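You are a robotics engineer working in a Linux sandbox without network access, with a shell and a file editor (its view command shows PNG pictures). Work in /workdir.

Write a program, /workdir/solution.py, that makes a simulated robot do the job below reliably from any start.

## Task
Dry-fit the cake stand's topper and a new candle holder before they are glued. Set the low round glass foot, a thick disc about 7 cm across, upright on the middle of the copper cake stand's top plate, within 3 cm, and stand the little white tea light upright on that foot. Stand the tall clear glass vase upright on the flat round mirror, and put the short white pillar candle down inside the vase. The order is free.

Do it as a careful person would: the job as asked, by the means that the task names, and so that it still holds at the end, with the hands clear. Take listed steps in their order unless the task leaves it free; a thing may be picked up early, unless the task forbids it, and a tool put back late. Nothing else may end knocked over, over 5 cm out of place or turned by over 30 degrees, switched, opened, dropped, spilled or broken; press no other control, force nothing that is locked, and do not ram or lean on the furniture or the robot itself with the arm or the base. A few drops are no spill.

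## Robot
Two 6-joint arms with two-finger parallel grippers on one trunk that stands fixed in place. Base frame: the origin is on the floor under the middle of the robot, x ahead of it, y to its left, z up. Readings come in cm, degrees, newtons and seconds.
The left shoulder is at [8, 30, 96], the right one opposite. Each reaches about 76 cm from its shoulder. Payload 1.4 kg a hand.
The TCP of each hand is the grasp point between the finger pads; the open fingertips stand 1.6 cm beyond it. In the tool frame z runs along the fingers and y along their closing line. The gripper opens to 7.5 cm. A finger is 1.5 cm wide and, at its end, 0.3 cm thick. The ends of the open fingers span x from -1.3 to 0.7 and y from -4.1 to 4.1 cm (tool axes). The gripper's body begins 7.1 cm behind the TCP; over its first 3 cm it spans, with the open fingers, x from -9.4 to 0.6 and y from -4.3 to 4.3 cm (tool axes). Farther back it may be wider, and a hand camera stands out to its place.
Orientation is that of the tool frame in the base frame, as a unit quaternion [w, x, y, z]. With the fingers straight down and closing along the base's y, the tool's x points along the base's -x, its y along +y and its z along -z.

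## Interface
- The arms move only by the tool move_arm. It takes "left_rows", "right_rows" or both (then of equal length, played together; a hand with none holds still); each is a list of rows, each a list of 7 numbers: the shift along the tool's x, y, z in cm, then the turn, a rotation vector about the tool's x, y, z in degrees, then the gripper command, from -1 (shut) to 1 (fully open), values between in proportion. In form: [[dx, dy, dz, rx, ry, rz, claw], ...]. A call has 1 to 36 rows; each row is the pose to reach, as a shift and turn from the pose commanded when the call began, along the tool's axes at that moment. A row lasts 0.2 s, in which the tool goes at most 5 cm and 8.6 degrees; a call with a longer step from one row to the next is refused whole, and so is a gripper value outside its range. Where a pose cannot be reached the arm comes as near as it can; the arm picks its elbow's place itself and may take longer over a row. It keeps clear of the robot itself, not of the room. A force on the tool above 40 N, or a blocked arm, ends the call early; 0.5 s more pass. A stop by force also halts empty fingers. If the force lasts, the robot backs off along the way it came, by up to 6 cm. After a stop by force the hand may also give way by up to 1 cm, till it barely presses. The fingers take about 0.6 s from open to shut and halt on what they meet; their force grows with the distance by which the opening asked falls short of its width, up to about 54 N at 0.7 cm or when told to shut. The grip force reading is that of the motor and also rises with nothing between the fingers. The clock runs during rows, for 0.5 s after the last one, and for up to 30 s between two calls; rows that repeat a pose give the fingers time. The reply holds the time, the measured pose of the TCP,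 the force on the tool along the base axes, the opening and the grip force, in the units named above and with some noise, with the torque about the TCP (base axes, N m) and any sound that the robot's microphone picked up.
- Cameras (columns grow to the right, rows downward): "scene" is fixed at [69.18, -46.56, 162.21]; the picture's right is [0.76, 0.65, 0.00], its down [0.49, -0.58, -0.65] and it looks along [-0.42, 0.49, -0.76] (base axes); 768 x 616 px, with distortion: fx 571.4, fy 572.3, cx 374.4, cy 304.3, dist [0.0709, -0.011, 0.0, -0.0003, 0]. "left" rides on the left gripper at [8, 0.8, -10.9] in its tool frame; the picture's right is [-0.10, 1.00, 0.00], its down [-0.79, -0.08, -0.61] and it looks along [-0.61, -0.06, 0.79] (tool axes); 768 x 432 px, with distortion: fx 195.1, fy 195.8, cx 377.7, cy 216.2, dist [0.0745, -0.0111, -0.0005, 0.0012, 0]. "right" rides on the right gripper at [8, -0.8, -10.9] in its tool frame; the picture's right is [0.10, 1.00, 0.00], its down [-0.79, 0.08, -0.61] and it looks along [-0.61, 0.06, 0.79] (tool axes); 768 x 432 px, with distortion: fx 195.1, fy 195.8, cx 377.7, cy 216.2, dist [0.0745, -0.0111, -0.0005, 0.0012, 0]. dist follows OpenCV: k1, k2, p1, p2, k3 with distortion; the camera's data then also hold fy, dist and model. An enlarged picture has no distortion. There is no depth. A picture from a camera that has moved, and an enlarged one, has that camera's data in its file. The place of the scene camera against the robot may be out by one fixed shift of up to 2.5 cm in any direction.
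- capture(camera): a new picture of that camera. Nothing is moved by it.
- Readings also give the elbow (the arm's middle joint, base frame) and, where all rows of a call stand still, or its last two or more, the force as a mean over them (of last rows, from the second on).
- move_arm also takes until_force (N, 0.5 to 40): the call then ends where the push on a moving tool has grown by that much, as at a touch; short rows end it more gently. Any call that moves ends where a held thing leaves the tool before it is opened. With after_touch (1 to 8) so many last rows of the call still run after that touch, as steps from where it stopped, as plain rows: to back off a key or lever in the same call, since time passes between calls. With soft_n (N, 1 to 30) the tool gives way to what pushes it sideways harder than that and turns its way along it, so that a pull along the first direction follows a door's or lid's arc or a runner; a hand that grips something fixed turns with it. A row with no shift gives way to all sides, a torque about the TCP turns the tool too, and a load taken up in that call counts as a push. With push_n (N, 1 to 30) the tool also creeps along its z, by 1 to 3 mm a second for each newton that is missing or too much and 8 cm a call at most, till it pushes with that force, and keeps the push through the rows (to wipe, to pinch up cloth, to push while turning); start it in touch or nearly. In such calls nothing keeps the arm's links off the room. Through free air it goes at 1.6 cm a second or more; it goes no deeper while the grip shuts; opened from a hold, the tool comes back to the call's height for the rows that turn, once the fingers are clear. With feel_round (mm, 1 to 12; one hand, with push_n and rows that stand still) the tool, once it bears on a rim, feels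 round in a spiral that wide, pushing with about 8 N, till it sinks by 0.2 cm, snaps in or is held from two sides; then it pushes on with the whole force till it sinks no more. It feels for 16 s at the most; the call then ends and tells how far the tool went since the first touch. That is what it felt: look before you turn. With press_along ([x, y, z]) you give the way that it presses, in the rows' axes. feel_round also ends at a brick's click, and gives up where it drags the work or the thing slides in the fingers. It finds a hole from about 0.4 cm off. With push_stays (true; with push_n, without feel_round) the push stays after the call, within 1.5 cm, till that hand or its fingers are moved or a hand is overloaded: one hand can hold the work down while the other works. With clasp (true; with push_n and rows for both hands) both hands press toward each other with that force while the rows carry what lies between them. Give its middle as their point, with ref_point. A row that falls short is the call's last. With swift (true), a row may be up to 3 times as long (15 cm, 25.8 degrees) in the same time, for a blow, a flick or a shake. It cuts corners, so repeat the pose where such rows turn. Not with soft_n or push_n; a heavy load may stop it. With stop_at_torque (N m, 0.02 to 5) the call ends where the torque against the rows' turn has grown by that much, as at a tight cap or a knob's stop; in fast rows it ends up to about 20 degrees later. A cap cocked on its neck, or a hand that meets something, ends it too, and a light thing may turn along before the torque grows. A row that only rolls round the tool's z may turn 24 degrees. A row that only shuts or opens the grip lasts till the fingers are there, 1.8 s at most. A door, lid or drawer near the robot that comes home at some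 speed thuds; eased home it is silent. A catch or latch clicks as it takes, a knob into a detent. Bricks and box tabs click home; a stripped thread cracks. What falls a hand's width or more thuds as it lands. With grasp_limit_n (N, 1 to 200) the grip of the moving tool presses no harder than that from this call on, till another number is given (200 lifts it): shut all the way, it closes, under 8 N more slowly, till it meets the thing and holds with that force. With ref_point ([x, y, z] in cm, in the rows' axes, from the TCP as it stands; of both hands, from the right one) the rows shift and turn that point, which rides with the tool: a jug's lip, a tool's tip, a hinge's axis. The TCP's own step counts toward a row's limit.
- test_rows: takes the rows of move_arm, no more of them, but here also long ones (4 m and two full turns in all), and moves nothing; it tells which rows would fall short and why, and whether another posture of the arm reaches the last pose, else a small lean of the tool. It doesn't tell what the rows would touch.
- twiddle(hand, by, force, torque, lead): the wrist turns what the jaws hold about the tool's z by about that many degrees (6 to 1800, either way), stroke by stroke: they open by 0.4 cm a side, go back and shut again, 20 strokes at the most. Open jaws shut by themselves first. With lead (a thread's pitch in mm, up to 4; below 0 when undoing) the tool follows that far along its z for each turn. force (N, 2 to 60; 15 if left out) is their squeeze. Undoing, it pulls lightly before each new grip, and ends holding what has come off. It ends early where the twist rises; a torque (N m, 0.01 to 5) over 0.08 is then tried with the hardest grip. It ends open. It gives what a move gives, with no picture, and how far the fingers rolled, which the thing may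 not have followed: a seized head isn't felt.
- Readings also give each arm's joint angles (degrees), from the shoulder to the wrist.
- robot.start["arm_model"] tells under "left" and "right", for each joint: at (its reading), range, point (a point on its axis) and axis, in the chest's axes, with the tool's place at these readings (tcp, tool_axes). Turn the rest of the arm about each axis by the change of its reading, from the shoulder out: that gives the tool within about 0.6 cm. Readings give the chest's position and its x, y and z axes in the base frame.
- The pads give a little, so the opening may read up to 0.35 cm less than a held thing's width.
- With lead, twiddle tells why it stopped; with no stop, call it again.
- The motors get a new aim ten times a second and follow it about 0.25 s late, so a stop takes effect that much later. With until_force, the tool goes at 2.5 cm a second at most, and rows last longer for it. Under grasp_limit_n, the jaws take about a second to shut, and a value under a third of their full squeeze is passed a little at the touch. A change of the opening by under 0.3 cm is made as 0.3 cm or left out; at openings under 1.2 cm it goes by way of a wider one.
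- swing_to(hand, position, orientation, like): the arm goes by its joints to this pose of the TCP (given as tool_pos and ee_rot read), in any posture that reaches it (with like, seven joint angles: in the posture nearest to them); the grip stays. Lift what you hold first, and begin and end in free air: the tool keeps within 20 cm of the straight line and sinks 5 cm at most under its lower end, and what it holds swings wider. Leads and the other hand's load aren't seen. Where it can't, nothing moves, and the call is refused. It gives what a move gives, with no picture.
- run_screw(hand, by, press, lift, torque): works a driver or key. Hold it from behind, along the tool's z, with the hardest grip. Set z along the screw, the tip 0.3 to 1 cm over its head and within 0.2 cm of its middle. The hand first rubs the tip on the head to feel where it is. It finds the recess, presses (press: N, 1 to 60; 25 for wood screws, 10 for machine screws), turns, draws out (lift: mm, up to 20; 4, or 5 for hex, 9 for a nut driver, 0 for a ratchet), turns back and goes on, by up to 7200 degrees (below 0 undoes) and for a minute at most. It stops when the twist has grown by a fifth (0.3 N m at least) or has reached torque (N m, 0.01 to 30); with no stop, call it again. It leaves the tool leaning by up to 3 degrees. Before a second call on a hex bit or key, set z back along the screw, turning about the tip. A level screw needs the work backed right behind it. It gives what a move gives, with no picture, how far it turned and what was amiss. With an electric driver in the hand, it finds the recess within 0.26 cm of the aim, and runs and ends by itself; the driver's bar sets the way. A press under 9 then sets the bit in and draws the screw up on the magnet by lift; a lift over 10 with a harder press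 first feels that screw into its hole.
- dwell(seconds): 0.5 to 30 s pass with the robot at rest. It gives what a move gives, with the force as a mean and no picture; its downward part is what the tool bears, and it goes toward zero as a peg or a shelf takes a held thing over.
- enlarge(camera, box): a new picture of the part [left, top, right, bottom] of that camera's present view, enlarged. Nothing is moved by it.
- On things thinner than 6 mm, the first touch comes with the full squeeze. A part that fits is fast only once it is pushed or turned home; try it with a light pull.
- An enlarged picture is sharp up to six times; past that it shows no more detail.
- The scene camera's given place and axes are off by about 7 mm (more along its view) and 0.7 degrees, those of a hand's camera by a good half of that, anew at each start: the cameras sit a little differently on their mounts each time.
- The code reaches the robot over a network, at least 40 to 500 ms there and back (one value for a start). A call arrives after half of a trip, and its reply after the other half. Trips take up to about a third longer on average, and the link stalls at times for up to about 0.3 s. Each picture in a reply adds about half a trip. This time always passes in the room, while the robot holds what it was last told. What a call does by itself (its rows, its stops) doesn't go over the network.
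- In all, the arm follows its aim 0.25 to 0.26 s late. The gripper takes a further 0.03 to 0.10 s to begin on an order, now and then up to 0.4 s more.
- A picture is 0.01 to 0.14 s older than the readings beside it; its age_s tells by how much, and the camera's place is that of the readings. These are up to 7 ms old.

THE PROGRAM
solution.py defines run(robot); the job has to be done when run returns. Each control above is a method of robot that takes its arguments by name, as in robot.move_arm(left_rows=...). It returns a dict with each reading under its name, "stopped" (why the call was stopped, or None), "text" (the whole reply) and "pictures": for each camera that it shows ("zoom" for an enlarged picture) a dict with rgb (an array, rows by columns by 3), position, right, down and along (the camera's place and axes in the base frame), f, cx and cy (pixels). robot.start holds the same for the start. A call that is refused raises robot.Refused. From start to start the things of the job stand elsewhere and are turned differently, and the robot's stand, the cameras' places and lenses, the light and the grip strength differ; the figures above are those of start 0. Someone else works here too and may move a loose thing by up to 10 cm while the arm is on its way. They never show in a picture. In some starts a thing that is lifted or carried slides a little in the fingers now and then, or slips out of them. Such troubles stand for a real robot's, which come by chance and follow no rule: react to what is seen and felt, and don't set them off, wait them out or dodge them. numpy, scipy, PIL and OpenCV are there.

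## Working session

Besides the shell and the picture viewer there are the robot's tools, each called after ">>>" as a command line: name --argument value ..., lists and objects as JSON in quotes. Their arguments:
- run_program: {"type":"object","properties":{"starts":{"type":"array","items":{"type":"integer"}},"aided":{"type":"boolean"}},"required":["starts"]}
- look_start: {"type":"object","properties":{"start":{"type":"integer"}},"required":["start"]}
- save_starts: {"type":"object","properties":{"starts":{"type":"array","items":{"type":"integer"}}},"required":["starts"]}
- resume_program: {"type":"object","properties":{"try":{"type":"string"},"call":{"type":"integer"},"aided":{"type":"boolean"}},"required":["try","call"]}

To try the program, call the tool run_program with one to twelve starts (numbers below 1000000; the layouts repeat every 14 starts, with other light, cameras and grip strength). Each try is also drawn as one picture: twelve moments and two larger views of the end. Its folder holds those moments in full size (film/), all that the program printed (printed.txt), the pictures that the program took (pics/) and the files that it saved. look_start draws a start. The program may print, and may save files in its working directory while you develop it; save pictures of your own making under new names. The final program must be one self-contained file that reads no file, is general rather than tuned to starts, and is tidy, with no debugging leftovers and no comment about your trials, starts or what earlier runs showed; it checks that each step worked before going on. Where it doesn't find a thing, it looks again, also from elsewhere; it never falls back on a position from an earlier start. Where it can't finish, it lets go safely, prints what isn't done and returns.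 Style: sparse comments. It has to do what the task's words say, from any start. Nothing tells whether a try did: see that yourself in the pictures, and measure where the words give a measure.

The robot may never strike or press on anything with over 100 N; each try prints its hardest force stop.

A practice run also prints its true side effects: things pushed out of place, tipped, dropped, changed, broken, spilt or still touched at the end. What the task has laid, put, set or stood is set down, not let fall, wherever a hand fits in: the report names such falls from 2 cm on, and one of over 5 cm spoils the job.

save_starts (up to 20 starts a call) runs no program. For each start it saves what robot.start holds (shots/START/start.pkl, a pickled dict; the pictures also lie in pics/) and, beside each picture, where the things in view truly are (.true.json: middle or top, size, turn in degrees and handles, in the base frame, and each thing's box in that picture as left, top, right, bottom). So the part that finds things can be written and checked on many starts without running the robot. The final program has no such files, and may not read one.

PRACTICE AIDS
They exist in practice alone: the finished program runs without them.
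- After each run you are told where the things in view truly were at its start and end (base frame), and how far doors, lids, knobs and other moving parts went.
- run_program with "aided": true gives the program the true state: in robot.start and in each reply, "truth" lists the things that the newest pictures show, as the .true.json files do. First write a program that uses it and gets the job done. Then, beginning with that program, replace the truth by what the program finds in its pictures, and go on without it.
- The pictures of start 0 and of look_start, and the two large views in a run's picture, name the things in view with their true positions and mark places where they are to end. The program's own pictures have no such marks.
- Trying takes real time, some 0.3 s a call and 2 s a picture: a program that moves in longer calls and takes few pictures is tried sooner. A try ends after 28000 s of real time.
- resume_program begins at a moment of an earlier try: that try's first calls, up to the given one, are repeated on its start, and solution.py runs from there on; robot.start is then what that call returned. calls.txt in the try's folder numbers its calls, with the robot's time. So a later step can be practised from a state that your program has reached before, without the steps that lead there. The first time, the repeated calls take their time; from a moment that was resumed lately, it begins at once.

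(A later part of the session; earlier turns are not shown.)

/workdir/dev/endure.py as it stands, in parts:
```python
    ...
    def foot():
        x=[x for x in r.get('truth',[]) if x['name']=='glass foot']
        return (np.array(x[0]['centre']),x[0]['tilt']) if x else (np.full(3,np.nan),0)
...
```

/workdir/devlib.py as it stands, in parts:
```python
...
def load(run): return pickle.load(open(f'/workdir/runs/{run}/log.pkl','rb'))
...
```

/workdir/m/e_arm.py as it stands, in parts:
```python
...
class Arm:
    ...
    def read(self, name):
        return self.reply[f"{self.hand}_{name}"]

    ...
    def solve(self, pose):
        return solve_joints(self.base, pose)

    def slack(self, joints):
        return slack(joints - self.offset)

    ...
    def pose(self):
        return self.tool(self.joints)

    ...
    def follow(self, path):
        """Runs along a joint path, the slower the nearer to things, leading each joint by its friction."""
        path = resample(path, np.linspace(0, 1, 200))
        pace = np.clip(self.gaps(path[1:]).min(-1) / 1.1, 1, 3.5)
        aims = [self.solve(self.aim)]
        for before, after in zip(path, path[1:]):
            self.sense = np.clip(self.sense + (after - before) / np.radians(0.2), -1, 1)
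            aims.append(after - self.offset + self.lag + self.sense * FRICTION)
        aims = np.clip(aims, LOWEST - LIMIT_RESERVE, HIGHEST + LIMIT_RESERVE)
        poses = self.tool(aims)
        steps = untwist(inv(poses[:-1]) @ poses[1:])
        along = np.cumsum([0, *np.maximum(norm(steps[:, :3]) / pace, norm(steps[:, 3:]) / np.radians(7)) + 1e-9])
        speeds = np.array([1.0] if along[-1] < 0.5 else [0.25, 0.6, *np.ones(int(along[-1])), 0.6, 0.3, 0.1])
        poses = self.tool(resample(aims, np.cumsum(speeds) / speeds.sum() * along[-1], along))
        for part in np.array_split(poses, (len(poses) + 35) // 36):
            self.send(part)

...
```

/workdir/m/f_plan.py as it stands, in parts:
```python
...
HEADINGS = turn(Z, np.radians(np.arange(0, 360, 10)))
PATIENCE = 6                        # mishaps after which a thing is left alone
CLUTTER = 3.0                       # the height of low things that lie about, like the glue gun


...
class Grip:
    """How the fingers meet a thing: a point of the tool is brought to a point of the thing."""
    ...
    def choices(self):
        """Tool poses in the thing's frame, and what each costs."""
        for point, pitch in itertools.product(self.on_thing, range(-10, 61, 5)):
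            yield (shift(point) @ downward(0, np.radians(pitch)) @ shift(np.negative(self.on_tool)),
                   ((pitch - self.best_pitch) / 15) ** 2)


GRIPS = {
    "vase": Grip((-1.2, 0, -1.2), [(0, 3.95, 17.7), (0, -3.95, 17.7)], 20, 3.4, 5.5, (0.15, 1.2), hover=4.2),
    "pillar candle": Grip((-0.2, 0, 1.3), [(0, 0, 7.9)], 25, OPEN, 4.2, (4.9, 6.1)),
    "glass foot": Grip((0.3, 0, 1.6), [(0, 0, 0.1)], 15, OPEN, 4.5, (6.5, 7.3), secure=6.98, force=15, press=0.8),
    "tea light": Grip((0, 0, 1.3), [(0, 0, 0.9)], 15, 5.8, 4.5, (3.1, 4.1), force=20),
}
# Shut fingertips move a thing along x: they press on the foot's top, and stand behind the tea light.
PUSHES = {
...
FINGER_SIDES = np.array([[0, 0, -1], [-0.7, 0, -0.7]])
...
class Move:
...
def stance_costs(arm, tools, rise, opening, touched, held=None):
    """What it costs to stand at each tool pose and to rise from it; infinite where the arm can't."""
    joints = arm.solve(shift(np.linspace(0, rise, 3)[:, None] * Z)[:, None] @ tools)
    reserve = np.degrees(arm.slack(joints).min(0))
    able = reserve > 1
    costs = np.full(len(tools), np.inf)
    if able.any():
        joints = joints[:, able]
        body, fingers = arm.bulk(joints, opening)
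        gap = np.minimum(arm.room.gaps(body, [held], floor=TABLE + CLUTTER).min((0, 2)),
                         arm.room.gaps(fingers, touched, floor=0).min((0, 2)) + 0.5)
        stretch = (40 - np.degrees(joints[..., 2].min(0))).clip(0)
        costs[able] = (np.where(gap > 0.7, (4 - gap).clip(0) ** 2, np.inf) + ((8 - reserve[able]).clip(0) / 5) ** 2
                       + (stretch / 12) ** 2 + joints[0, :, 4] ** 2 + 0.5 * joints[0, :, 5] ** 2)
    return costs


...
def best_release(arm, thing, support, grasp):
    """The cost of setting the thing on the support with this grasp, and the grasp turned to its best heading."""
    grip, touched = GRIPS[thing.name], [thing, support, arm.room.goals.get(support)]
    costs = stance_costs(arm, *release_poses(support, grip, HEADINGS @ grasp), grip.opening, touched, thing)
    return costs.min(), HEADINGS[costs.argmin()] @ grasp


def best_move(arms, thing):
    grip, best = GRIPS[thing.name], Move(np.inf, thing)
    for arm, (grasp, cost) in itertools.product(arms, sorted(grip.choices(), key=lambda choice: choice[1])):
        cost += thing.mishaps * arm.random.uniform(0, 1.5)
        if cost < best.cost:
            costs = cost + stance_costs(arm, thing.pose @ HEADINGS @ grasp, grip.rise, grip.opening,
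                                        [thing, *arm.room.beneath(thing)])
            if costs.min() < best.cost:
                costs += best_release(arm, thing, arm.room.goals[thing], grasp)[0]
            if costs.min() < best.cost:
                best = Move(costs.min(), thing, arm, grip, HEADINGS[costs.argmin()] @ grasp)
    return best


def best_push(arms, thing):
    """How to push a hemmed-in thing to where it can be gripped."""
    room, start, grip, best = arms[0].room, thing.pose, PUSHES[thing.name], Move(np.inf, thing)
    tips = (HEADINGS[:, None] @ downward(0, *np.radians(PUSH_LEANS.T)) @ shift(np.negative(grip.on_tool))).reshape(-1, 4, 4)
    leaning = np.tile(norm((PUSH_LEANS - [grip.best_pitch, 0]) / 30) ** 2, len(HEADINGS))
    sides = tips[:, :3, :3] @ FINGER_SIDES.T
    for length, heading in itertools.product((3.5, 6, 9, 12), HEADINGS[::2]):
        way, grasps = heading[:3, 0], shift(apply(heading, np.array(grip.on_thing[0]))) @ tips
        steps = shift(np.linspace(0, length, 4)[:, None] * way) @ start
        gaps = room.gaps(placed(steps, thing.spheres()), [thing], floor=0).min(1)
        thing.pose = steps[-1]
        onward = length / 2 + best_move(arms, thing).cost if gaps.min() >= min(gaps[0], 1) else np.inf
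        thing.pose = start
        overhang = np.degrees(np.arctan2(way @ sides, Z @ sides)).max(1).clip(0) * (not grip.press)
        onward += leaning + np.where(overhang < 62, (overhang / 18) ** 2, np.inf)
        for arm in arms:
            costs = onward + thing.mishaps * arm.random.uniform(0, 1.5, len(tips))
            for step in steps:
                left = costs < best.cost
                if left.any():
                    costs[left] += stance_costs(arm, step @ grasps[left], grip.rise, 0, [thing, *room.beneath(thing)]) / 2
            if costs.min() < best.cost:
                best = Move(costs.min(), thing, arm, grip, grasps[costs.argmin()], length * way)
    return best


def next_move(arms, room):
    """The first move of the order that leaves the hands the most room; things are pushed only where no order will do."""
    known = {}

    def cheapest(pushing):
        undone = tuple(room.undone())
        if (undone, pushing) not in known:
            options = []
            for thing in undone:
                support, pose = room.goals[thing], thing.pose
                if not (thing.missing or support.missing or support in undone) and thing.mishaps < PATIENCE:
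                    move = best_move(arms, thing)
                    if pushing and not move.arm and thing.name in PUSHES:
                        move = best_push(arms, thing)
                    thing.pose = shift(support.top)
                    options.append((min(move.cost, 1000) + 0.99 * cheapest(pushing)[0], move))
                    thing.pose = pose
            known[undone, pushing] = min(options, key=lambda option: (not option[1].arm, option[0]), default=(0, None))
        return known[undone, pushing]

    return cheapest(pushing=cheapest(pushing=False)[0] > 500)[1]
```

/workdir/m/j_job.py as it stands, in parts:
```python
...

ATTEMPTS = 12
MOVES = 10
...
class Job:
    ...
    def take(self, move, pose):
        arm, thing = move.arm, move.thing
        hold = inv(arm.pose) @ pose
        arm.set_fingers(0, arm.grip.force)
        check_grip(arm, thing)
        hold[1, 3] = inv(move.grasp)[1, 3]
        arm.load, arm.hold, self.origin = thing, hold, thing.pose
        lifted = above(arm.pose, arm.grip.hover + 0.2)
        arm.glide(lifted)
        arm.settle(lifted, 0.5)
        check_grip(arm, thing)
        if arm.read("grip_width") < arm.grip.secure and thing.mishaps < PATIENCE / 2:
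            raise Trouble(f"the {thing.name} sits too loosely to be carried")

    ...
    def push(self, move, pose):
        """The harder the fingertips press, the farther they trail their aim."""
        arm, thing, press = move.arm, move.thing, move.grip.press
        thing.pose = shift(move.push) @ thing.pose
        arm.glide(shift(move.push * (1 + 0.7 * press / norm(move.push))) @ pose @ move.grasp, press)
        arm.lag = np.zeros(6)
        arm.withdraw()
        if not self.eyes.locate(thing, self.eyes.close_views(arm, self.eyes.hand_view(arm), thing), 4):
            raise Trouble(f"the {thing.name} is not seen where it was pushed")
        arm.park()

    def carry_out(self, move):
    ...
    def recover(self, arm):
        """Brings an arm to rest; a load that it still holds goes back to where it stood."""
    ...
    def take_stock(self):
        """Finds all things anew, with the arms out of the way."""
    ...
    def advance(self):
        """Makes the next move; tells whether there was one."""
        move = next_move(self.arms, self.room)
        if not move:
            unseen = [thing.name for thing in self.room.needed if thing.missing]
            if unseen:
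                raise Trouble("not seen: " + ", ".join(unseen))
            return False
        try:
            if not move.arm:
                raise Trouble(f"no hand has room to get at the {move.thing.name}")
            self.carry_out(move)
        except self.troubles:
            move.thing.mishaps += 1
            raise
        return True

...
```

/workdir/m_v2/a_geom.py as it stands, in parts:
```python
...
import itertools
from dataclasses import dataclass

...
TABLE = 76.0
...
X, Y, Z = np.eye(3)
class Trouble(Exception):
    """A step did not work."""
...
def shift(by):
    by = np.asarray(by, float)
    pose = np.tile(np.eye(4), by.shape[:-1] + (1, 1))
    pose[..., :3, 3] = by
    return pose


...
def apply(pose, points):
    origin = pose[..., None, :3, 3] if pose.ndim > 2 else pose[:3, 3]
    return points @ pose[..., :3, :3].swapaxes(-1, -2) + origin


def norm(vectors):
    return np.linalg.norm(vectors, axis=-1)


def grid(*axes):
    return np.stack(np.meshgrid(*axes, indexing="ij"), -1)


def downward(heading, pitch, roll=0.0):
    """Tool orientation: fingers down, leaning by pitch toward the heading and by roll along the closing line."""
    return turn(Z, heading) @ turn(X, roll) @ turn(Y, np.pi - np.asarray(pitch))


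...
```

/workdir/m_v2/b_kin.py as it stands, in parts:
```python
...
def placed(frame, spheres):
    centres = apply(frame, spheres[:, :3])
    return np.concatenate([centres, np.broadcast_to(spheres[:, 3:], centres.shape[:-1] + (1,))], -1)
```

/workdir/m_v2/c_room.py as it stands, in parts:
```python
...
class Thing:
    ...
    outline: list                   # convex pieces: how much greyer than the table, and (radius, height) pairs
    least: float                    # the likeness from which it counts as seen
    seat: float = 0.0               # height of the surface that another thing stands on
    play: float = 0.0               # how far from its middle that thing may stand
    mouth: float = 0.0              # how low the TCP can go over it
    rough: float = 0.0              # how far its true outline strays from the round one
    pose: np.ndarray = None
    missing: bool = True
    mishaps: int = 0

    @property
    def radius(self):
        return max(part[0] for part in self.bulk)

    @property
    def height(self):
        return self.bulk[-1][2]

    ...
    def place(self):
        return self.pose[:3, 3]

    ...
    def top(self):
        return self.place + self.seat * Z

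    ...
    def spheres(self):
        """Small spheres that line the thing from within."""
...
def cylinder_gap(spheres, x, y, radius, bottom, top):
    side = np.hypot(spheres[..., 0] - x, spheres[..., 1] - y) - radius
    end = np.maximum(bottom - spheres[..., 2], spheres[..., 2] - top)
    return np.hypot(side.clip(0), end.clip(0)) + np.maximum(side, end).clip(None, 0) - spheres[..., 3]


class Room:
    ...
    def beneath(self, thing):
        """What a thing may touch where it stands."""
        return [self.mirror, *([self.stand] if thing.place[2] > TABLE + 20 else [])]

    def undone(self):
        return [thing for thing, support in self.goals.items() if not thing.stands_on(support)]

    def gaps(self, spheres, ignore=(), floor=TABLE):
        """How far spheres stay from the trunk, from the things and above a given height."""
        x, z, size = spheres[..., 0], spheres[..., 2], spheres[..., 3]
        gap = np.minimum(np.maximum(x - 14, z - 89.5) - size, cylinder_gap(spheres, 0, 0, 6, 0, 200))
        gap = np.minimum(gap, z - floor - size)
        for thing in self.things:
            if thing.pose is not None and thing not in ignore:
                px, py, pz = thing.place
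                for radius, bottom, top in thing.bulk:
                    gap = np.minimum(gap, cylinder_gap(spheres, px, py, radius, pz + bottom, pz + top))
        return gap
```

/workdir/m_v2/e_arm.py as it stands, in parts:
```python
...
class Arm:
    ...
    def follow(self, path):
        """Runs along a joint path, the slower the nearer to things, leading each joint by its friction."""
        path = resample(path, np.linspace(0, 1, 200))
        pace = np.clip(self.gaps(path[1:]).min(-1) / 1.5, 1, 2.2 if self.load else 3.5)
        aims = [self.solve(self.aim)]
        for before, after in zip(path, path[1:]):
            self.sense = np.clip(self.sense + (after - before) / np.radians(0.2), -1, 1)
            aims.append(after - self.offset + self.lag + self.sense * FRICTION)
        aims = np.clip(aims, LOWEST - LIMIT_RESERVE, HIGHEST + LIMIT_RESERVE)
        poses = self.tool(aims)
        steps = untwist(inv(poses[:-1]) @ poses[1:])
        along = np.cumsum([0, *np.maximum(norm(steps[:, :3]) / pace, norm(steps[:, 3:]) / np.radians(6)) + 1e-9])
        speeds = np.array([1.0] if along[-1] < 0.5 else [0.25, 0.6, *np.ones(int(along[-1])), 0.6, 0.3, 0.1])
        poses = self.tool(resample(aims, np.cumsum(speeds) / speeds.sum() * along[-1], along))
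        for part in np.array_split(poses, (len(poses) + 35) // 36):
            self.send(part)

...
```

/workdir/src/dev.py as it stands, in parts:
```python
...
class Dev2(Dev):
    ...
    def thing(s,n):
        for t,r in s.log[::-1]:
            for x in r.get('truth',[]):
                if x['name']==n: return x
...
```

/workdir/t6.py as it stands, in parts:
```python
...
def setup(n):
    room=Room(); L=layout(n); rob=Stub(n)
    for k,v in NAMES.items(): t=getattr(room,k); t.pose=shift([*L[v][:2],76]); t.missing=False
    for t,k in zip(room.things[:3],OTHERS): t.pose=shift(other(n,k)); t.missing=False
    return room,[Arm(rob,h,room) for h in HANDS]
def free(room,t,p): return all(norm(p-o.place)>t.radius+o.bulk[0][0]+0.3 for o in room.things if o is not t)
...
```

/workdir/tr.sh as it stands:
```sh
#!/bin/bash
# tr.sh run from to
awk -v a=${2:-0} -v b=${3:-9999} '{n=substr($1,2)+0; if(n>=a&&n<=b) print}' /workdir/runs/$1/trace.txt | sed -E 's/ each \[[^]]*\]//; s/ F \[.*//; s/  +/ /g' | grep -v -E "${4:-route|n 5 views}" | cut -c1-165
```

```bash
cd /workdir; ./tr.sh 047_start112 80 185 | cut -c1-150 | head -70; echo; ./tr.sh 047_start112 438 460 | cut -c1-150
```

```text
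[80] tie 210 [ 0.03 -0.07 -0.06]
[80] tie 200 [-0.02 0.02 -0.01]
[80] tie 185 [ 0.01 -0.02 0.03]
[80] tie 150 [ 0.03 -0.08 0.05]
[80] tie 115 [ 0.52 -0.18 -0.04]
[80] tie 174 [ 0.46 -0.28 -0.16]
[80] tie 209 [ 0.41 -0.4 -0.04]
[80] tie 222 [ 0.61 -0.23 -0.3 ]
[80] sight cake stand n 75 views 9 fit 0.19 [39.24 20.49 76. ] true None None
[80] sight candle holder n 75 views 9 fit 0.41 [65.19 27.76 76. ] true None None
[80] sight candle holder n 75 views 9 fit 0.23 [65.84 36.64 76. ] true None None
[80] sight ribbon spool n 75 views 9 fit 0.42 [71.33 21.02 76. ] true None None
[80] sight cake stand n 75 views 9 fit 0.19 [39.24 20.49 76. ] true None None
[80] sight mirror n 75 views 9 fit 0.70 [43.27 -7.17 76. ] true None None
[80] sight vase n 75 views 9 fit 0.37 [ 51.53 -29.35 76. ] true None None
[80] sight pillar candle n 75 views 9 fit 0.55 [61.01 -2.92 76. ] true None None
[80] sight glass foot n 75 views 9 fit 0.37 [56.75 13.34 76. ] true None None
[80] sight tea light n 75 views 9 fit 0.41 [35.86 1.65 76. ] true None None
[80] MOVE glass foot left cost 3.1 pitch 20 head 30 
[82] fingers (7.5,) 7.51 0.1 moved [-0.09 -0.05 -0.02] 
[83] settle err [ 0.22 -0.1 0.37] rot 0.5
[84] tie 61 [ 0.34 -0.11 0.36]
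[87] sight glass foot n 16 views 2 fit 0.13 [55.93 14.93 76. ] true None None
[98] sight glass foot n 15 views 2 fit 0.14 [55.91 14.96 76. ] true None None
[98] sight glass foot n 32 views 2 fit 0.48 [52.15 16.44 76. ] true None None
[98] sight vase n 15 views 2 fit 0.30 [ 51.46 -29.32 76. ] true None None
[98] sight pillar candle n 15 views 2 fit 0.49 [61.02 -2.99 76. ] true None None
[98] MOVE glass foot right cost 20.8 pitch 23 head 20 SLIDE [ 2.68 -2.25 0. ] lean 48
[100] fingers (0,) 0.0 38.8 moved [0.01 0.06 0.03] 
[101] settle err [0.2 0.02 0.4 ] rot 0.3
[102] tie 62 [ 0.15 -0.21 -0.23]
[105] sight glass foot n 16 views 2 fit 0.41 [52.1 16.55 76. ] true None None
[112] sight vase n 15 views 2 fit 0.30 [ 51.46 -29.31 76. ] true None None
[112] sight pillar candle n 15 views 2 fit 0.53 [61.03 -2.98 76. ] true None None
[112] aim glass foot True [ 0.02 -0.01 -0. ]
[113] glide err [ 0.04 -0.03 0.12] z 80.9
[113] settle err [ 0.04 -0.03 0.12] rot 0.3
[114] glide err [0.64 0.7 2.29] z 77.4
[115] glide err [ 0.12 -0.03 -1.84] z 79.6
[117] tie 68 [-0.09 0.09 -0.05]
[120] sight glass foot n 19 views 2 fit 0.38 [52.29 16.66 76. ] true None None
[121] MOVE glass foot right cost 21.9 pitch 23 head 20 SLIDE [ 2.68 -2.25 0. ] lean 48
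[122] fingers (0,) 0.0 38.3 moved [-0.05 0.04 -0.04] 
[124] settle err [0.05 0.08 0.25] rot 0.5
[125] tie 64 [ 0.16 -0.19 -0.2 ]
[128] sight glass foot n 16 views 2 fit 0.40 [52.28 16.71 76. ] true None None
[135] sight vase n 15 views 2 fit 0.30 [ 51.45 -29.31 76. ] true None None
[135] sight pillar candle n 15 views 2 fit 0.53 [61.04 -2.99 76. ] true None None
[135] aim glass foot True [-0.01 -0.03 0. ]
[136] glide err [0.08 0.03 0.13] z 80.9
[136] settle err [0.08 0.03 0.13] rot 0.3
[137] glide err [0.73 0.79 2.31] z 77.4
[138] glide err [ 0.03 -0.01 -2.2 ] z 79.6
[139] tie 10 [0. 0. 0.]
[142] sight glass foot n 19 views 2 fit 0.30 [52.53 16.32 76. ] true None None
[143] MOVE glass foot right cost 18.8 pitch 23 head 20 SLIDE [ 2.68 -2.25 0. ] lean 48
[144] fingers (0,) 0.0 38.7 moved [-0.03 -0.01 -0.02] 
[145] settle err [ 0.16 -0.07 0.4 ] rot 0.6
[146] tie 61 [ 0.18 -0.2 -0.25]
[149] sight glass foot n 16 views 2 fit 0.41 [52.38 16.74 76. ] true None None
[156] sight vase n 15 views 2 fit 0.30 [ 51.46 -29.31 76. ] true None None
[156] sight pillar candle n 15 views 2 fit 0.53 [61.02 -2.98 76. ] true None None
[156] aim glass foot True [ 0. -0.03 -0. ]
[157] glide err [ 0.17 -0.09 0.41] z 80.9
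[159] settle err [ 0.01 0.01 -0.03] rot 0.2
[160] glide err [0.66 0.72 2.25] z 77.4
[161] glide err [-0.03 -0.04 -2.3 ] z 79.6
[162] tie 15 [0. 0. 0.]
[165] sight glass foot n 19 views 2 fit 0.23 [52.83 15.89 76. ] true None None
[166] MOVE glass foot right cost 16.5 pitch 23 head 20 SLIDE [ 2.68 -2.25 0. ] lean 48

[438] MOVE glass foot left cost 16.9 pitch 30 head 50 SLIDE [ 2.68 -2.25 0. ] lean 30
[439] fingers (0,) 0.0 40.1 moved [-0.13 -0.13 -0.07] 
[440] settle err [-0.03 -0.13 0.1 ] rot 0.5
[441] tie 69 [ 0.4 -0.06 0.4 ]
[444] sight glass foot n 16 views 2 fit 0.47 [54.26 15.59 76. ] true None None
[451] sight vase n 15 views 2 fit 0.30 [ 51.45 -29.31 76. ] true None None
[451] sight pillar candle n 15 views 2 fit 0.54 [61.02 -3. 76. ] true None None
[451] aim glass foot True [-0.03 0.11 -0. ]
[452] glide err [-0.1 -0.09 -0.12] z 81.3
[452] settle err [-0.1 -0.09 -0.12] rot 0.4
[453] glide err [ 0.05 -0.04 2.27] z 77.8
[454] glide err [0.06 0.99 0.08] z 80.0
[455] tie 55 [0.07 0.14 0.09]
[458] sight glass foot n 19 views 2 fit 0.49 [58.24 13.74 76. ] true None None
[459] MOVE glass foot left cost 5.0 pitch 25 head 40 
[460] fingers (7.5,) 7.48 0.0 moved [-0.05 0.06 0. ] 
```

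```bash
cd /workdir; ./tr.sh 047_start117 237 256 | cut -c1-150; echo ...; ./tr.sh 047_start117 561 583 | cut -c1-150; echo ...; ./tr.sh 047_start117 584 681 "route|tie|glide|settle|fingers" | cut -c1-150
```

```text
[237] sight pillar candle n 16 views 2 fit 0.48 [ 44.53 -11.35 77.2 ] true None None
[237] MOVE glass foot right cost 26.3 pitch 11 head 90 SLIDE [-4.6 -3.86 0. ] lean 42
[239] fingers (0,) 0.0 37.6 moved [-0.09 0.1 -0.05] 
[240] settle err [ 0.08 0.14 -0.13] rot 0.7
[241] tie 0 [0. 0. 0.]
[244] sight glass foot n 16 views 2 fit 0.34 [65.04 5.58 76. ] true None None
[244] aim glass foot False [ 0. 0. -0.]
[245] glide err [0.25 0.32 0.93] z 81.0
[248] settle err [0.05 0.13 0.55] rot 0.2
[249] glide err [0.71 0.52 2.68] z 77.5
[250] glide err [-0.45 -0.49 -2.07] z 79.7
[252] tie 122 [ 0.19 0.12 -0.27]
[255] sight glass foot n 19 views 2 fit 0.10 [58.38 3.8 76. ] true None None
[255] TROUBLE the glass foot is not seen where it was pushed | None None
...
[561] sight glass foot n 16 views 1 fit 0.06 [57.74 1.78 76. ] true None None
[561] sight glass foot n 75 views 9 fit 0.39 [65.61 5.28 76. ] true None None
[561] sight tea light n 16 views 9 fit 0.35 [33.59 -7.76 76. ] true None None
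[561] MOVE glass foot right cost 28.4 pitch 11 head 130 SLIDE [-5.64 2.05 0. ] lean 42
[562] fingers (0,) 0.0 37.7 moved [-0.06 0.05 -0.01] 
[564] settle err [-0.19 0.07 -0.42] rot 0.7
[565] tie 38 [-0.87 0.36 -0.31]
[568] sight glass foot n 16 views 2 fit 0.45 [65.73 5.17 76. ] true None None
[575] sight vase n 15 views 2 fit 0.21 [ 41.87 -10.82 76.3 ] true None None
[575] sight vase n 32 views 2 fit 0.22 [44.06 -8.93 76. ] true None None
[575] aim glass foot True [0.02 0. 0. ]
[576] glide err [-0. 0. -0.51] z 81.0
[577] settle err [ 0. -0.11 -0.08] rot 0.3
[578] glide err [0.66 0.31 2.23] z 77.5
[579] glide err [-0.18 -0.11 -2.26] z 79.7
[580] tie 25 [ 1.26 -0.67 0.29]
[583] sight glass foot n 19 views 2 fit 0.10 [55.75 8.47 76. ] true None None
[583] TROUBLE the glass foot is not seen where it was pushed | None None
...
[644] sight cake stand n 16 views 9 fit 0.21 [41.14 17.32 76. ] true None None
[644] sight mirror n 16 views 9 fit 0.47 [ 44.7 -10.61 76. ] true None None
[644] sight vase n 16 views 9 fit 0.23 [ 41.97 -10.47 76.3 ] true None None
[644] sight pillar candle n 16 views 9 fit 0.37 [ 41.96 -10.59 77.2 ] true None None
[644] sight glass foot n 16 views 9 fit 0.08 [58.08 8.36 76. ] true None None
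[646] sight glass foot n 16 views 1 fit 0.09 [58.42 8.84 76. ] true None None
[646] sight glass foot n 75 views 9 fit 0.41 [66.02 5.84 76. ] true None None
[646] sight tea light n 16 views 9 fit 0.35 [33.57 -7.69 76. ] true None None
[646] MOVE vase right cost 0.0 pitch 20 head 20 
[652] sight vase n 16 views 2 fit 0.31 [ 41.85 -10.58 76.3 ] true None None
[652] aim vase True [0. 0. 0.]
[664] hold vase [-0.54 0.62 0.4 ] [0.28 0.41] at [ 43.94 -10.12 80.6 ] tilt 2.7 true None None w 0.52
[664] sight mirror n 16 views 2 fit 0.57 [ 44.74 -10.62 76. ] true None None
[671] sight pillar candle n 15 views 2 fit 0.10 [ 42.6 -12.24 77.2 ] true None None
[671] sight pillar candle n 32 views 2 fit 0.16 [ 39. -15.74 76. ] true None None
[671] aim mirror True [ 0. -0.03 -0. ]
[676] LETGO None
[680] sight vase n 16 views 2 fit 0.32 [ 44.52 -10.84 76.3 ] true None None
[680] MOVE none pillar candle
[680] TROUBLE no hand has room to get at the pillar candle | None None
```

```bash
cd /workdir; grep -E "sight vase n 1[56] |MOVE|route right" runs/047_start117/trace.txt | sed -E 's/ each \[[^]]*\]//; s/true None None//; s/  +/ /g' | awk '{n=substr($1,2)+0; if(n>=200&&n<=580) print}' | grep -E -B1 -A3 "MOVE|sight" | grep -v "^--" | cut -c1-110 | head -60
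cat > t26.py <<'E'
from t6 import *
room,arms=setup(5); room.vase.pose=shift(room.mirror.top); room.candle.pose=shift(room.vase.top); f=room.foot; f.pose=shift([66.5,5.8,76]); g=GRIPS[f.name]
for arm in arms:
  for grasp,c in g.choices():
    cs=stance_costs(arm,f.pose@HEADINGS@grasp,g.rise,g.opening,[f,room.mirror]); j=arm.solve(f.pose@HEADINGS@grasp)
    print(arm.hand,'%.0f'%np.degrees(-np.arcsin(grasp[2,0])),'pick %.1f'%cs.min(),'slack %.0f'%np.degrees(arm.slack(j).max()),'rel %.1f'%best_release(arm,f,room.stand,grasp)[0],end=' | ')
  print()
E
python3 t26.py
```

```text
[203] sight vase n 16 views 2 fit 0.31 [ 43.94 -10.87 76.3 ] 
[203] MOVE pillar candle left cost 2.0 pitch 45 head -0 
[203] route right gaps 2.5 2.5 11.2
[226] sight vase n 16 views 2 fit 0.29 [ 43.94 -10.87 76.3 ] 
[237] MOVE glass foot right cost 26.3 pitch 11 head 90 SLIDE [-4.6 -3.86 0. ] lean 42
[239] route right gaps 11.2 1.5 1.5
[256] route right gaps 3.6 3.6 11.2
[259] route right gaps 11.2 11.2 11.3
[283] route right gaps 9.4 9.4 11.2
[316] sight vase n 16 views 9 fit 0.26 [ 44.54 -11.31 76.3 ] 
[318] MOVE glass foot right cost 26.6 pitch 11 head 100 SLIDE [-4.6 -3.86 0. ] lean 42
[319] route right gaps 11.2 1.5 1.5
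[337] route right gaps 3.5 3.4 11.2
[340] route right gaps 11.2 11.2 11.2
[364] route right gaps 8.4 8.4 11.2
[397] sight vase n 16 views 9 fit 0.23 [ 43.28 -10.86 76.3 ] 
[399] MOVE glass foot right cost 26.5 pitch 11 head 130 SLIDE [-5.64 2.05 0. ] lean 42
[400] route right gaps 11.2 1.5 1.5
[418] route right gaps 3.1 3.1 11.2
[421] route right gaps 11.2 11.2 11.2
[445] route right gaps 7.4 7.4 11.2
[478] sight vase n 16 views 9 fit 0.22 [ 43. -10.64 76.3 ] 
[480] MOVE glass foot right cost 27.3 pitch 11 head 100 SLIDE [-5.64 -2.05 0. ] lean 42
[481] route right gaps 11.2 1.5 1.5
[498] route right gaps -0.6 -0.6 11.2
[502] route right gaps 11.2 11.1 11.1
[526] route right gaps 7.2 7.2 11.2
[559] sight vase n 16 views 9 fit 0.20 [ 42.17 -10.67 76.3 ] 
[561] MOVE glass foot right cost 28.4 pitch 11 head 130 SLIDE [-5.64 2.05 0. ] lean 42
[562] route right gaps 11.2 1.5 1.5
[575] sight vase n 15 views 2 fit 0.21 [ 41.87 -10.82 76.3 ] 
right -10 pick inf slack -10 rel inf | right -5 pick inf slack -10 rel inf | right 0 pick inf slack -10 rel inf | right 5 pick inf slack -10 rel inf | right 10 pick inf slack -10 rel inf | right 15 pick inf slack -10 rel inf | right 20 pick inf slack -10 rel inf | right 25 pick inf slack -10 rel inf | right 30 pick inf slack -10 rel inf | right 35 pick inf slack -10 rel inf | right 40 pick inf slack -10 rel inf | right 45 pick inf slack -10 rel 0.0 | right 50 pick inf slack -10 rel 0.0 | right 55 pick inf slack 18 rel 0.2 | right 60 pick inf slack 30 rel 1.4 | 
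left -10 pick inf slack -10 rel 3.6 | left -5 pick inf slack -10 rel inf | left 0 pick inf slack -10 rel inf | left 5 pick inf slack -10 rel inf | left 10 pick inf slack -10 rel inf | left 15 pick inf slack -10 rel 0.0 | left 20 pick inf slack -10 rel 0.0 | left 25 pick inf slack -10 rel 0.0 | left 30 pick inf slack -10 rel 0.0 | left 35 pick inf slack -10 rel 0.0 | left 40 pick inf slack 15 rel 0.0 | left 45 pick inf slack 30 rel 0.0 | left 50 pick inf slack 41 rel 0.0 | left 55 pick inf slack 47 rel 0.2 | left 60 pick inf slack 48 rel 1.3 | 
```

```bash
cd /workdir; grep -n -A8 "^PUSH" m_push/f_plan.py | head -24; grep -n -A14 "def push" m_push/j_job.py; grep MOVE runs/041_start4/trace.txt runs/03[6-9]*/trace.txt runs/040*/trace.txt | grep SLIDE | cut -c1-130; python3 - <<'E'
import json,glob
d={}
for f in glob.glob('/workdir/shots/0/pics/*.true.json')+glob.glob('/workdir/runs/049_start114/pics/*.true.json')[-12:]:
    j=json.load(open(f)); j=j if isinstance(j,list) else j.get('things',j)
    for x in j: d[x['name']]=x
for k,x in d.items(): print(k,x.get('centre',x.get('top')),x.get('size'),x.get('turn',x.get('yaw')))
E
cat t18.py
```

```text
35:PUSHES = {
36-    "glass foot": Grip((0, 0, 1.6), [(-3, 0, 1.9)], 10, 0, 1.8, press=0.5),
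37-    "tea light": Grip((0, 0, 1.6), [(-2.9, 0, 1)], 10, 0, 2.4),
38-}
39:PUSH_LEANS = grid(np.arange(-30, 46, 15), np.arange(-60, 61, 20)).reshape(-1, 2)
40-FINGER_SIDES = np.array([[0, 0, -1], [-0.7, 0, -0.7]])
41-
42-
43-@dataclass
44-class Move:
45-    cost: float
46-    thing: Thing
47-    arm: Arm = None
147:    def push(self, move, pose):
148-        arm, thing = move.arm, move.thing
149-        thing.pose = shift(move.push) @ thing.pose
150-        arm.glide(above(shift(move.push) @ pose @ move.grasp, -move.grip.press))
151-        arm.lag = np.zeros(6)
152-        arm.withdraw()
153-        if not self.eyes.locate(thing, self.eyes.close_views(arm, self.eyes.hand_view(arm), thing), 4):
154-            raise Trouble(f"the {thing.name} is not seen where it was pushed")
155-        arm.park()
156-
157-    def carry_out(self, move):
158-        for other in self.arms:
159-            if other is not move.arm:
160-                other.park()
161-        pose = self.reach_for(move)
runs/041_start4/trace.txt:[140] MOVE glass foot right cost 6.5 pitch 30 head 50 SLIDE [-3.  -5.2  0. ] lean 30
runs/041_start4/trace.txt:[162] MOVE glass foot right cost 9.9 pitch 30 head 30 SLIDE [6.89 5.79 0.  ] lean 30
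runs/041_start4/trace.txt:[184] MOVE glass foot left cost 9.3 pitch 30 head 50 SLIDE [1.04 5.91 0.  ] lean 30
runs/038_start103/trace.txt:[80] MOVE glass foot left cost 18.2 pitch 30 head 30 SLIDE [ -6.   -10.39   0.  ] lean 30
runs/038_start7/trace.txt:[80] MOVE glass foot left cost 6.2 pitch 30 head 30 SLIDE [-3.  -5.2  0. ] lean 30
glass foot [56.1, 13.5, 77.2] [7.2, 7.2, 2.4] -151.0
cake stand's top plate [38.3, 20.3, 97.6] [8.0, 8.0] -45.0
tea light [35.0, 1.8, 77.8] [3.8, 3.8, 3.6] -157.0
glass foot's top [56.1, 13.5, 78.5] [4.0, 4.0] -151.0
glass vase [50.8, -29.3, 85.0] [8.2, 8.2, 18.0] 124.0
round mirror [42.4, -7.1, 76.3] [8.4, 8.4] -45.0
short pillar candle [60.3, -2.8, 80.7] [5.8, 5.8, 9.4] 132.0
glue gun switch [50.2, 37.4, 79.0] None None
loaded glue stick [46.7, 35.7, 77.6] None None
glue gun [55.2, 39.2, 77.3] [13.8, 12.5, 3.0] -9.0
glue gun trigger [53.2, 38.8, 77.3] None None
cake stand [38.4, 20.1, 87.5] [20.2, 20.6, 22.9] -45.0
short candle holder [64.5, 27.9, 85.8] [8.6, 8.6, 19.6] -25.0
wire stand [59.3, 35.8, 77.4] None None
tall candle holder [65.1, 36.9, 87.8] [8.7, 8.7, 23.6] -5.0
ribbon spool [70.6, 21.2, 78.9] [9.4, 9.4, 5.8] -45.0
from t6 import *
import f_plan, c_room
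mode=sys.argv[1]
G0=Room.gaps; B0=Arm.bulk
def gun(n):
    g=layout(0)['glue gun']-layout(0)['round mirror']+layout(n)['round mirror']
    return [(g[0]+dx,g[1]+dy,r,0,76+h) for dx,dy,r,h in [(-10,-3.8,1,2.2),(-8,-3.8,1,2.2),(-5,-4.5,2.2,3.2),(-2,-4.9,2.2,3.2),(1.5,-5.4,2.2,3.2),(4.5,-6,1.8,3),(-4,0,2,3.2),(-4,3,2,3)]]
POSTS=[]
def gaps(s,sp,ignore=(),table=True):
    g=G0(s,sp,ignore,table)
    if mode=='A' and table: g=np.minimum(g,sp[...,2]-sp[...,3]-76-3)
    if mode in 'BC':
        for x,y,r,b,t in POSTS: g=np.minimum(g,cylinder_gap(sp,x,y,r+(3 if mode=='C' and r>1 else 0),b,t))
    return g
Room.gaps=gaps
tot=[]
for n in map(int,sys.argv[2:]):
    POSTS[:]=gun(n)
    room,arms=setup(n); t=room.foot; p0=t.place.copy()
    room.vase.pose=shift(room.mirror.top); room.candle.pose=shift(room.vase.top)
    out=[]
    for a in np.arange(0,360,20):
        p=p0+7*np.array([np.cos(np.radians(a)),np.sin(np.radians(a)),0]); t.pose=shift(p)
        if not free(room,t,p): continue
        if best_move(arms,t).cost<np.inf: tot.append([1,1]); continue
        m=best_push(arms,t); tot.append([0,m.arm is not None])
        out.append(f'{a}:'+(f'{m.cost:.0f}{m.arm.hand[0]}{norm(m.push):.0f}/{np.degrees(np.arccos(-m.grasp[2,2])):.0f}' if m.arm else 'X'))
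    print(n,*out,flush=True)
print(mode,np.mean(tot,0))grep: runs/040*/trace.txt: No such file or directory
```

```bash
cd /workdir; cat dev/drags.py dev/force.py; python3 - <<'E'
s=open('m/c_room.py').read()
old=s[s.index('    def gaps(self, spheres'):s.index('        for thing in self.things:\n            if thing.pose is not None')]
new='''    def floor(self, spheres):
        """The height of what may lie under spheres: the glue gun left of the stand, beads and the like elsewhere."""
        return TABLE + np.where(spheres[..., 1] + spheres[..., 3] > self.stand.place[1] + 10, 3.0, 0.6)

    def gaps(self, spheres, ignore=(), floor=TABLE):
        """How far spheres stay from the trunk, from the things and above a given height."""
        x, z, size = spheres[..., 0], spheres[..., 2], spheres[..., 3]
        gap = np.minimum(np.maximum(x - 14, z - 89.5) - size, cylinder_gap(spheres, 0, 0, 6, 0, 200))
        gap = np.minimum(gap, z - floor - size)
'''
open('m/c_room.py','w').write(s.replace(old,new))
s=open('m/f_plan.py').read()
s=s.replace("CLUTTER = 3.0                       # the height of low things that lie about, like the glue gun\n","")
s=s.replace("floor=TABLE + CLUTTER)","arm.room.floor(body))")
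s=s.replace("(6.5, 7.3), secure=6.98, force=15, press=0.8)","(6.2, 7.3), secure=6.93, press=0.8)")
old=s[s.index("# Shut fingertips move"):s.index("FINGER_SIDES")]
new='''# Shut fingertips move a thing along x: from behind it, or with their pads pressed on its top.
PUSHES = {
    "glass foot": [Grip((0, 0, 1.6), [(-3, 0, 1.9)], 10, 0, 1.8, press=0.5),
                   Grip((0.3, 0, 1.6), [(0.6, 0, 2.45)], 10, 0, 1.8, press=2.2)],
    "tea light": [Grip((0, 0, 1.6), [(-2.9, 0, 1)], 10, 0, 2.4)],
}
PUSH_LEANS = grid(np.arange(-30, 61, 15), np.arange(-60, 61, 20)).reshape(-1, 2)
'''
s=s.replace(old,new)
old=s[s.index("def best_push"):s.index("def next_move")]
new='''def push_grasps(thing, grip, heading):
    """Tool poses in the thing's frame that push it toward a heading, and what each costs."""
    tips = (HEADINGS[:, None] @ downward(0, *np.radians(PUSH_LEANS.T)) @ shift(np.negative(grip.on_tool))).reshape(-1, 4, 4)
    leans = np.tile(PUSH_LEANS, (len(HEADINGS), 1))
    if grip.on_thing[0][2] == thing.seat:
        awkward = np.where(leans[:, 1] == 0, 2, np.inf)
    else:
        sides = tips[:, :3, :3] @ FINGER_SIDES.T
        overhang = np.degrees(np.arctan2(heading[:3, 0] @ sides, Z @ sides)).max(1).clip(0)
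        awkward = np.where(overhang < 62, (overhang / 18) ** 2, np.inf)
    return (shift(apply(heading, np.array(grip.on_thing[0]))) @ tips,
            awkward + norm((leans - [grip.best_pitch, 0]) / 30) ** 2)


def best_push(arms, thing):
    """How to push a hemmed-in thing to where it can be gripped."""
    room, start, best = arms[0].room, thing.pose, Move(np.inf, thing)
    for length, heading in itertools.product((3.5, 6, 9, 12), HEADINGS[::2]):
        way = length * heading[:3, 0]
        steps = shift(np.linspace(0, way, 4)) @ start
        gaps = room.gaps(placed(steps, thing.spheres()), [thing], floor=0).min(1)
        thing.pose = steps[-1]
        onward = length / 2 + best_move(arms, thing).cost if gaps.min() >= min(gaps[0], 1) else np.inf
        thing.pose = start
        for arm, grip in itertools.product(arms, PUSHES[thing.name] if onward < best.cost else []):
            grasps, costs = push_grasps(thing, grip, heading)
            costs += onward + thing.mishaps * arm.random.uniform(0, 1.5, len(costs))
            for step in steps:
                left = costs < best.cost
                if left.any():
                    costs[left] += stance_costs(arm, step @ grasps[left], grip.rise, 0, [thing, *room.beneath(thing)]) / 2
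            if costs.min() < best.cost:
                best = Move(costs.min(), thing, arm, grip, grasps[costs.argmin()], way)
    return best


'''
s=s.replace(old,new)
open('m/f_plan.py','w').write(s)
E
cat > t27.py <<'E'
from t6 import *
import f_plan
both=PUSHES['glass foot']; tot=[]
for n in map(int,sys.argv[1:]):
    room,arms=setup(n); t=room.foot; p0=t.place.copy()
    room.vase.pose=shift(room.mirror.top); room.candle.pose=shift(room.vase.top)
    out=[]
    for k,a in enumerate(np.arange(0,360,24)):
        p=p0+(6,9.5)[k%2]*np.array([np.cos(np.radians(a)),np.sin(np.radians(a)),0]); t.pose=shift(p)
        if not free(room,t,p): continue
        if best_move(arms,t).cost<np.inf: tot.append([1,1,1,1]); continue
        ms=[]
        for g in both: PUSHES['glass foot']=[g]; ms.append(best_push(arms,t))
        tot.append([0,*[m.arm is not None for m in ms],any(m.arm for m in ms)])
        out.append(f'{a}r{norm((p-room.stand.place)[:2]):.0f}:'+','.join(f'{m.cost:.0f}{m.arm.hand[0]}{norm(m.push):.0f}/{np.degrees(np.arccos(-m.grasp[2,2])):.0f}' if m.arm else 'X' for m in ms))
    print(n,*out,flush=True)
print(len(tot),np.mean(tot,0))
E
(python3 t27.py 0 1 2 3 4 5 6 > o1 &  python3 t27.py 7 8 9 10 11 12 13 > o2; wait); cat o1 o2
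```

```text
_bm=best_move; FORCE={'n':0}
def best_move(arms,thing):
    if thing.name=='glass foot' and FORCE['n']<3:
        if norm(thing.place-FORCE.setdefault('p',thing.place.copy()))<5: return Move(np.inf,thing)
    return _bm(arms,thing)
_push=Job.push
def _p(s,move,pose):
    a=tru(move.thing)[0]
    try: _push(s,move,pose)
    finally:
        b=tru(move.thing); say('DRAG',move.arm.hand,'want',move.push,'got',b[0]-a,b[1],'lean %.0f'%np.degrees(np.arccos(-move.grasp[2,2])))
        FORCE['n']+=1; FORCE["p"]=move.thing.place.copy()
        if FORCE["n"]==3: raise SystemExit
Job.push=_p
_r0=run
def run(robot):
    try: _r0(robot)
    except SystemExit: pass
_bm=best_move; FORCE={}
def best_move(arms,thing):
    if thing.name in('glass foot','tea light'):
        p=FORCE.setdefault(thing.name,thing.place.copy())
        if norm(thing.place-p)<2.5: return Move(np.inf,thing)
    return _bm(arms,thing)
0 120r13:X,X 144r13:X,X 168r10:X,X
1 96r16:29l12/0,15l4/15 120r12:X,X 144r12:X,X 168r9:X,X 192r14:27r4/42,15r6/45
2 120r12:X,16r9/45
3 96r14:42l6/0,34l9/0 120r10:X,X 144r11:X,X 192r12:29r6/40,16r9/45
4 72r15:13r4/48,12r6/45 96r13:19r6/42,14r9/30 144r11:25r4/40,X 168r10:27r4/36,X
5 0r24:42l9/36,33l9/45 48r21:32l4/25,X 96r16:X,X 120r12:X,X 144r12:X,X 168r9:X,X 192r13:41r4/42,22r6/45 216r15:21r6/25,21r4/30 336r24:26r6/48,30l9/45
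6 72r15:40l6/0,32l4/30 96r12:X,16r9/45 144r10:41r3/40,X 168r10:38r4/61,X
93 [0.68 0.85 0.82 0.87]
7 0r25:X,22l9/45 48r22:X,29l6/45 72r21:X,X 96r18:33l6/30,28l6/30 120r13:X,X 144r14:X,X 168r11:X,X 192r15:27l4/36,24l4/15 336r26:35l4/42,16l9/45
8 0r24:X,X 48r22:X,X 96r17:X,32l4/30 120r14:X,25l12/30 144r13:X,X 168r9:X,X 192r14:X,28r9/45 312r27:46r9/60,X 336r25:X,X
9 120r14:X,36l12/30 144r13:32r4/57,33l6/0 168r9:X,X
10 0r33:X,23l12/45 312r35:X,X 336r33:X,21l12/45
11 120r13:X,X 144r13:21r6/48,15r9/45 168r10:X,X
12 96r14:29r4/48,16r9/45 120r9:X,X 144r11:46r4/48,X 168r10:X,X
13 0r24:42l9/36,38l6/45 48r21:33l4/25,X 72r20:41l6/20,X 96r16:X,X 120r12:X,X 144r12:X,X 168r9:X,X 192r13:33r6/42,23r6/45 216r15:20r4/25,20r4/30 336r24:26r6/48,29l9/45
93 [0.56 0.71 0.75 0.8 ]
```

```bash
cd /workdir; python3 - <<'E'
def sub(path,*pairs):
    s=open(path).read()
    for a,b in pairs:
        assert s.count(a)==1,(path,a,s.count(a)); s=s.replace(a,b)
    open(path,'w').write(s)
sub('m/e_arm.py',("min(-1) / 1.1, 1, 3.5)","min(-1) / 1.5, 1, 2.2 if self.load else 3.5)"),("np.radians(7))","np.radians(6))"))
sub('m/a_geom.py',("from dataclasses import dataclass","from dataclasses import dataclass, field"))
sub('m/c_room.py',("    mishaps: int = 0\n","    mishaps: list = field(default_factory=list)     # the arm and grip of each move that failed\n"))
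sub('m/f_plan.py',("PATIENCE = 6                        #","PATIENCE = 10                       #"),
 ("cost += thing.mishaps * arm.random.uniform(0, 1.5)","cost += min(len(thing.mishaps), 4) * arm.random.uniform(0, 1.5)"),
 ("costs += onward + thing.mishaps * arm.random.uniform(0, 1.5, len(costs))","costs += onward + thing.mishaps.count((arm, grip)) * arm.random.uniform(6, 12)"),
 ("and thing.mishaps < PATIENCE:","and len(thing.mishaps) < PATIENCE:"))
sub('m/j_job.py',("ATTEMPTS = 12","ATTEMPTS = 16"),("and thing.mishaps < PATIENCE / 2:","and len(thing.mishaps) < PATIENCE / 2:"),
 ("move.thing.mishaps += 1","move.thing.mishaps.append((move.arm, move.grip))"),
 ("""        arm, thing, press = move.arm, move.thing, move.grip.press
        thing.pose""","""        arm, thing, press, start = move.arm, move.thing, move.grip.press, move.thing.place
        thing.pose"""),
 ("""            raise Trouble(f"the {thing.name} is not seen where it was pushed")
""","""            raise Trouble(f"the {thing.name} is not seen where it was pushed")
        if norm(thing.place - start) < norm(move.push) / 2:
            thing.mishaps.append((arm, move.grip))
"""))
E
cat > dev/drags.py <<'E'
# moves the foot by hand to awkward places is not possible: force pushes of each kind with awkward leans instead
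np.set_printoptions(linewidth=200, suppress=True, precision=1)
def run(robot):
    job=Job(robot); job.take_stock(); room=job.room; foot=room.foot; both=PUSHES['glass foot']; rng=np.random.default_rng(int(abs(foot.place[0]*1000)))
    for th in (room.vase,room.candle):
        for k in range(3):
            try:
                if th in room.undone(): job.carry_out(best_move(job.arms,th))
            except Trouble as t: print('setup',t); job.take_stock()
    def tru(name='glass foot'):
        x=[x for x in robot.capture(camera='scene').get('truth',[]) if x['name']==name]
        return np.array(x[0]['centre']) if x else np.full(3,np.nan)
    home=room.stand.place+[16,-13,0]
    for n in range(12):
        grip=both[n%3==2]; best=None; lean=(45,45,45,30,55,30)[n%6]
        for k in range(60):
            arm=job.arms[rng.integers(2)]; heading=HEADINGS[rng.integers(36)]; way=5*heading[:3,0]
            if norm(foot.place+way-home)>5.5+k/10: continue
            grasps,costs=push_grasps(foot,grip,heading)
            L=np.degrees(np.arccos(-grasps[:,2,2])); costs=np.where(np.isfinite(costs),(L-lean)**2/20-costs*.3+5,np.inf)
            for step in shift(np.linspace(0,way,3))@foot.pose:
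                ok=np.isfinite(costs); costs[ok]+=stance_costs(arm,step@grasps[ok],grip.rise,0,[foot,room.mirror])/3
            if best is None or costs.min()<best.cost: best=Move(costs.min(),foot,arm,grip,grasps[costs.argmin()],way)
            if k>12 and best.cost<12: break
        m=best; a=tru(); G=m.grasp; w=m.push/5; sides=G[:3,:3]@FINGER_SIDES.T
        s=f'{n} {m.arm.hand[0]} {"top" if grip is both[1] else "behind"} lean {np.degrees(np.arccos(-G[2,2])):.0f} roll {np.degrees(np.arcsin(G[2,1])):.0f} over {np.degrees(np.arctan2(w@sides,Z@sides)).max():.0f} y.w {abs(G[:3,1]@w):.1f}'
        try: job.carry_out(m); t=''
        except Trouble as e:
            t=str(e); job.recover(m.arm)
        d=tru()-a; print(s,'along %.1f across %.1f'%(d@w,np.cross(w,d)[2]),t)
        if t: job.take_stock()
E
python3 build.py dev/drags.py
```

```text
(no output)
```

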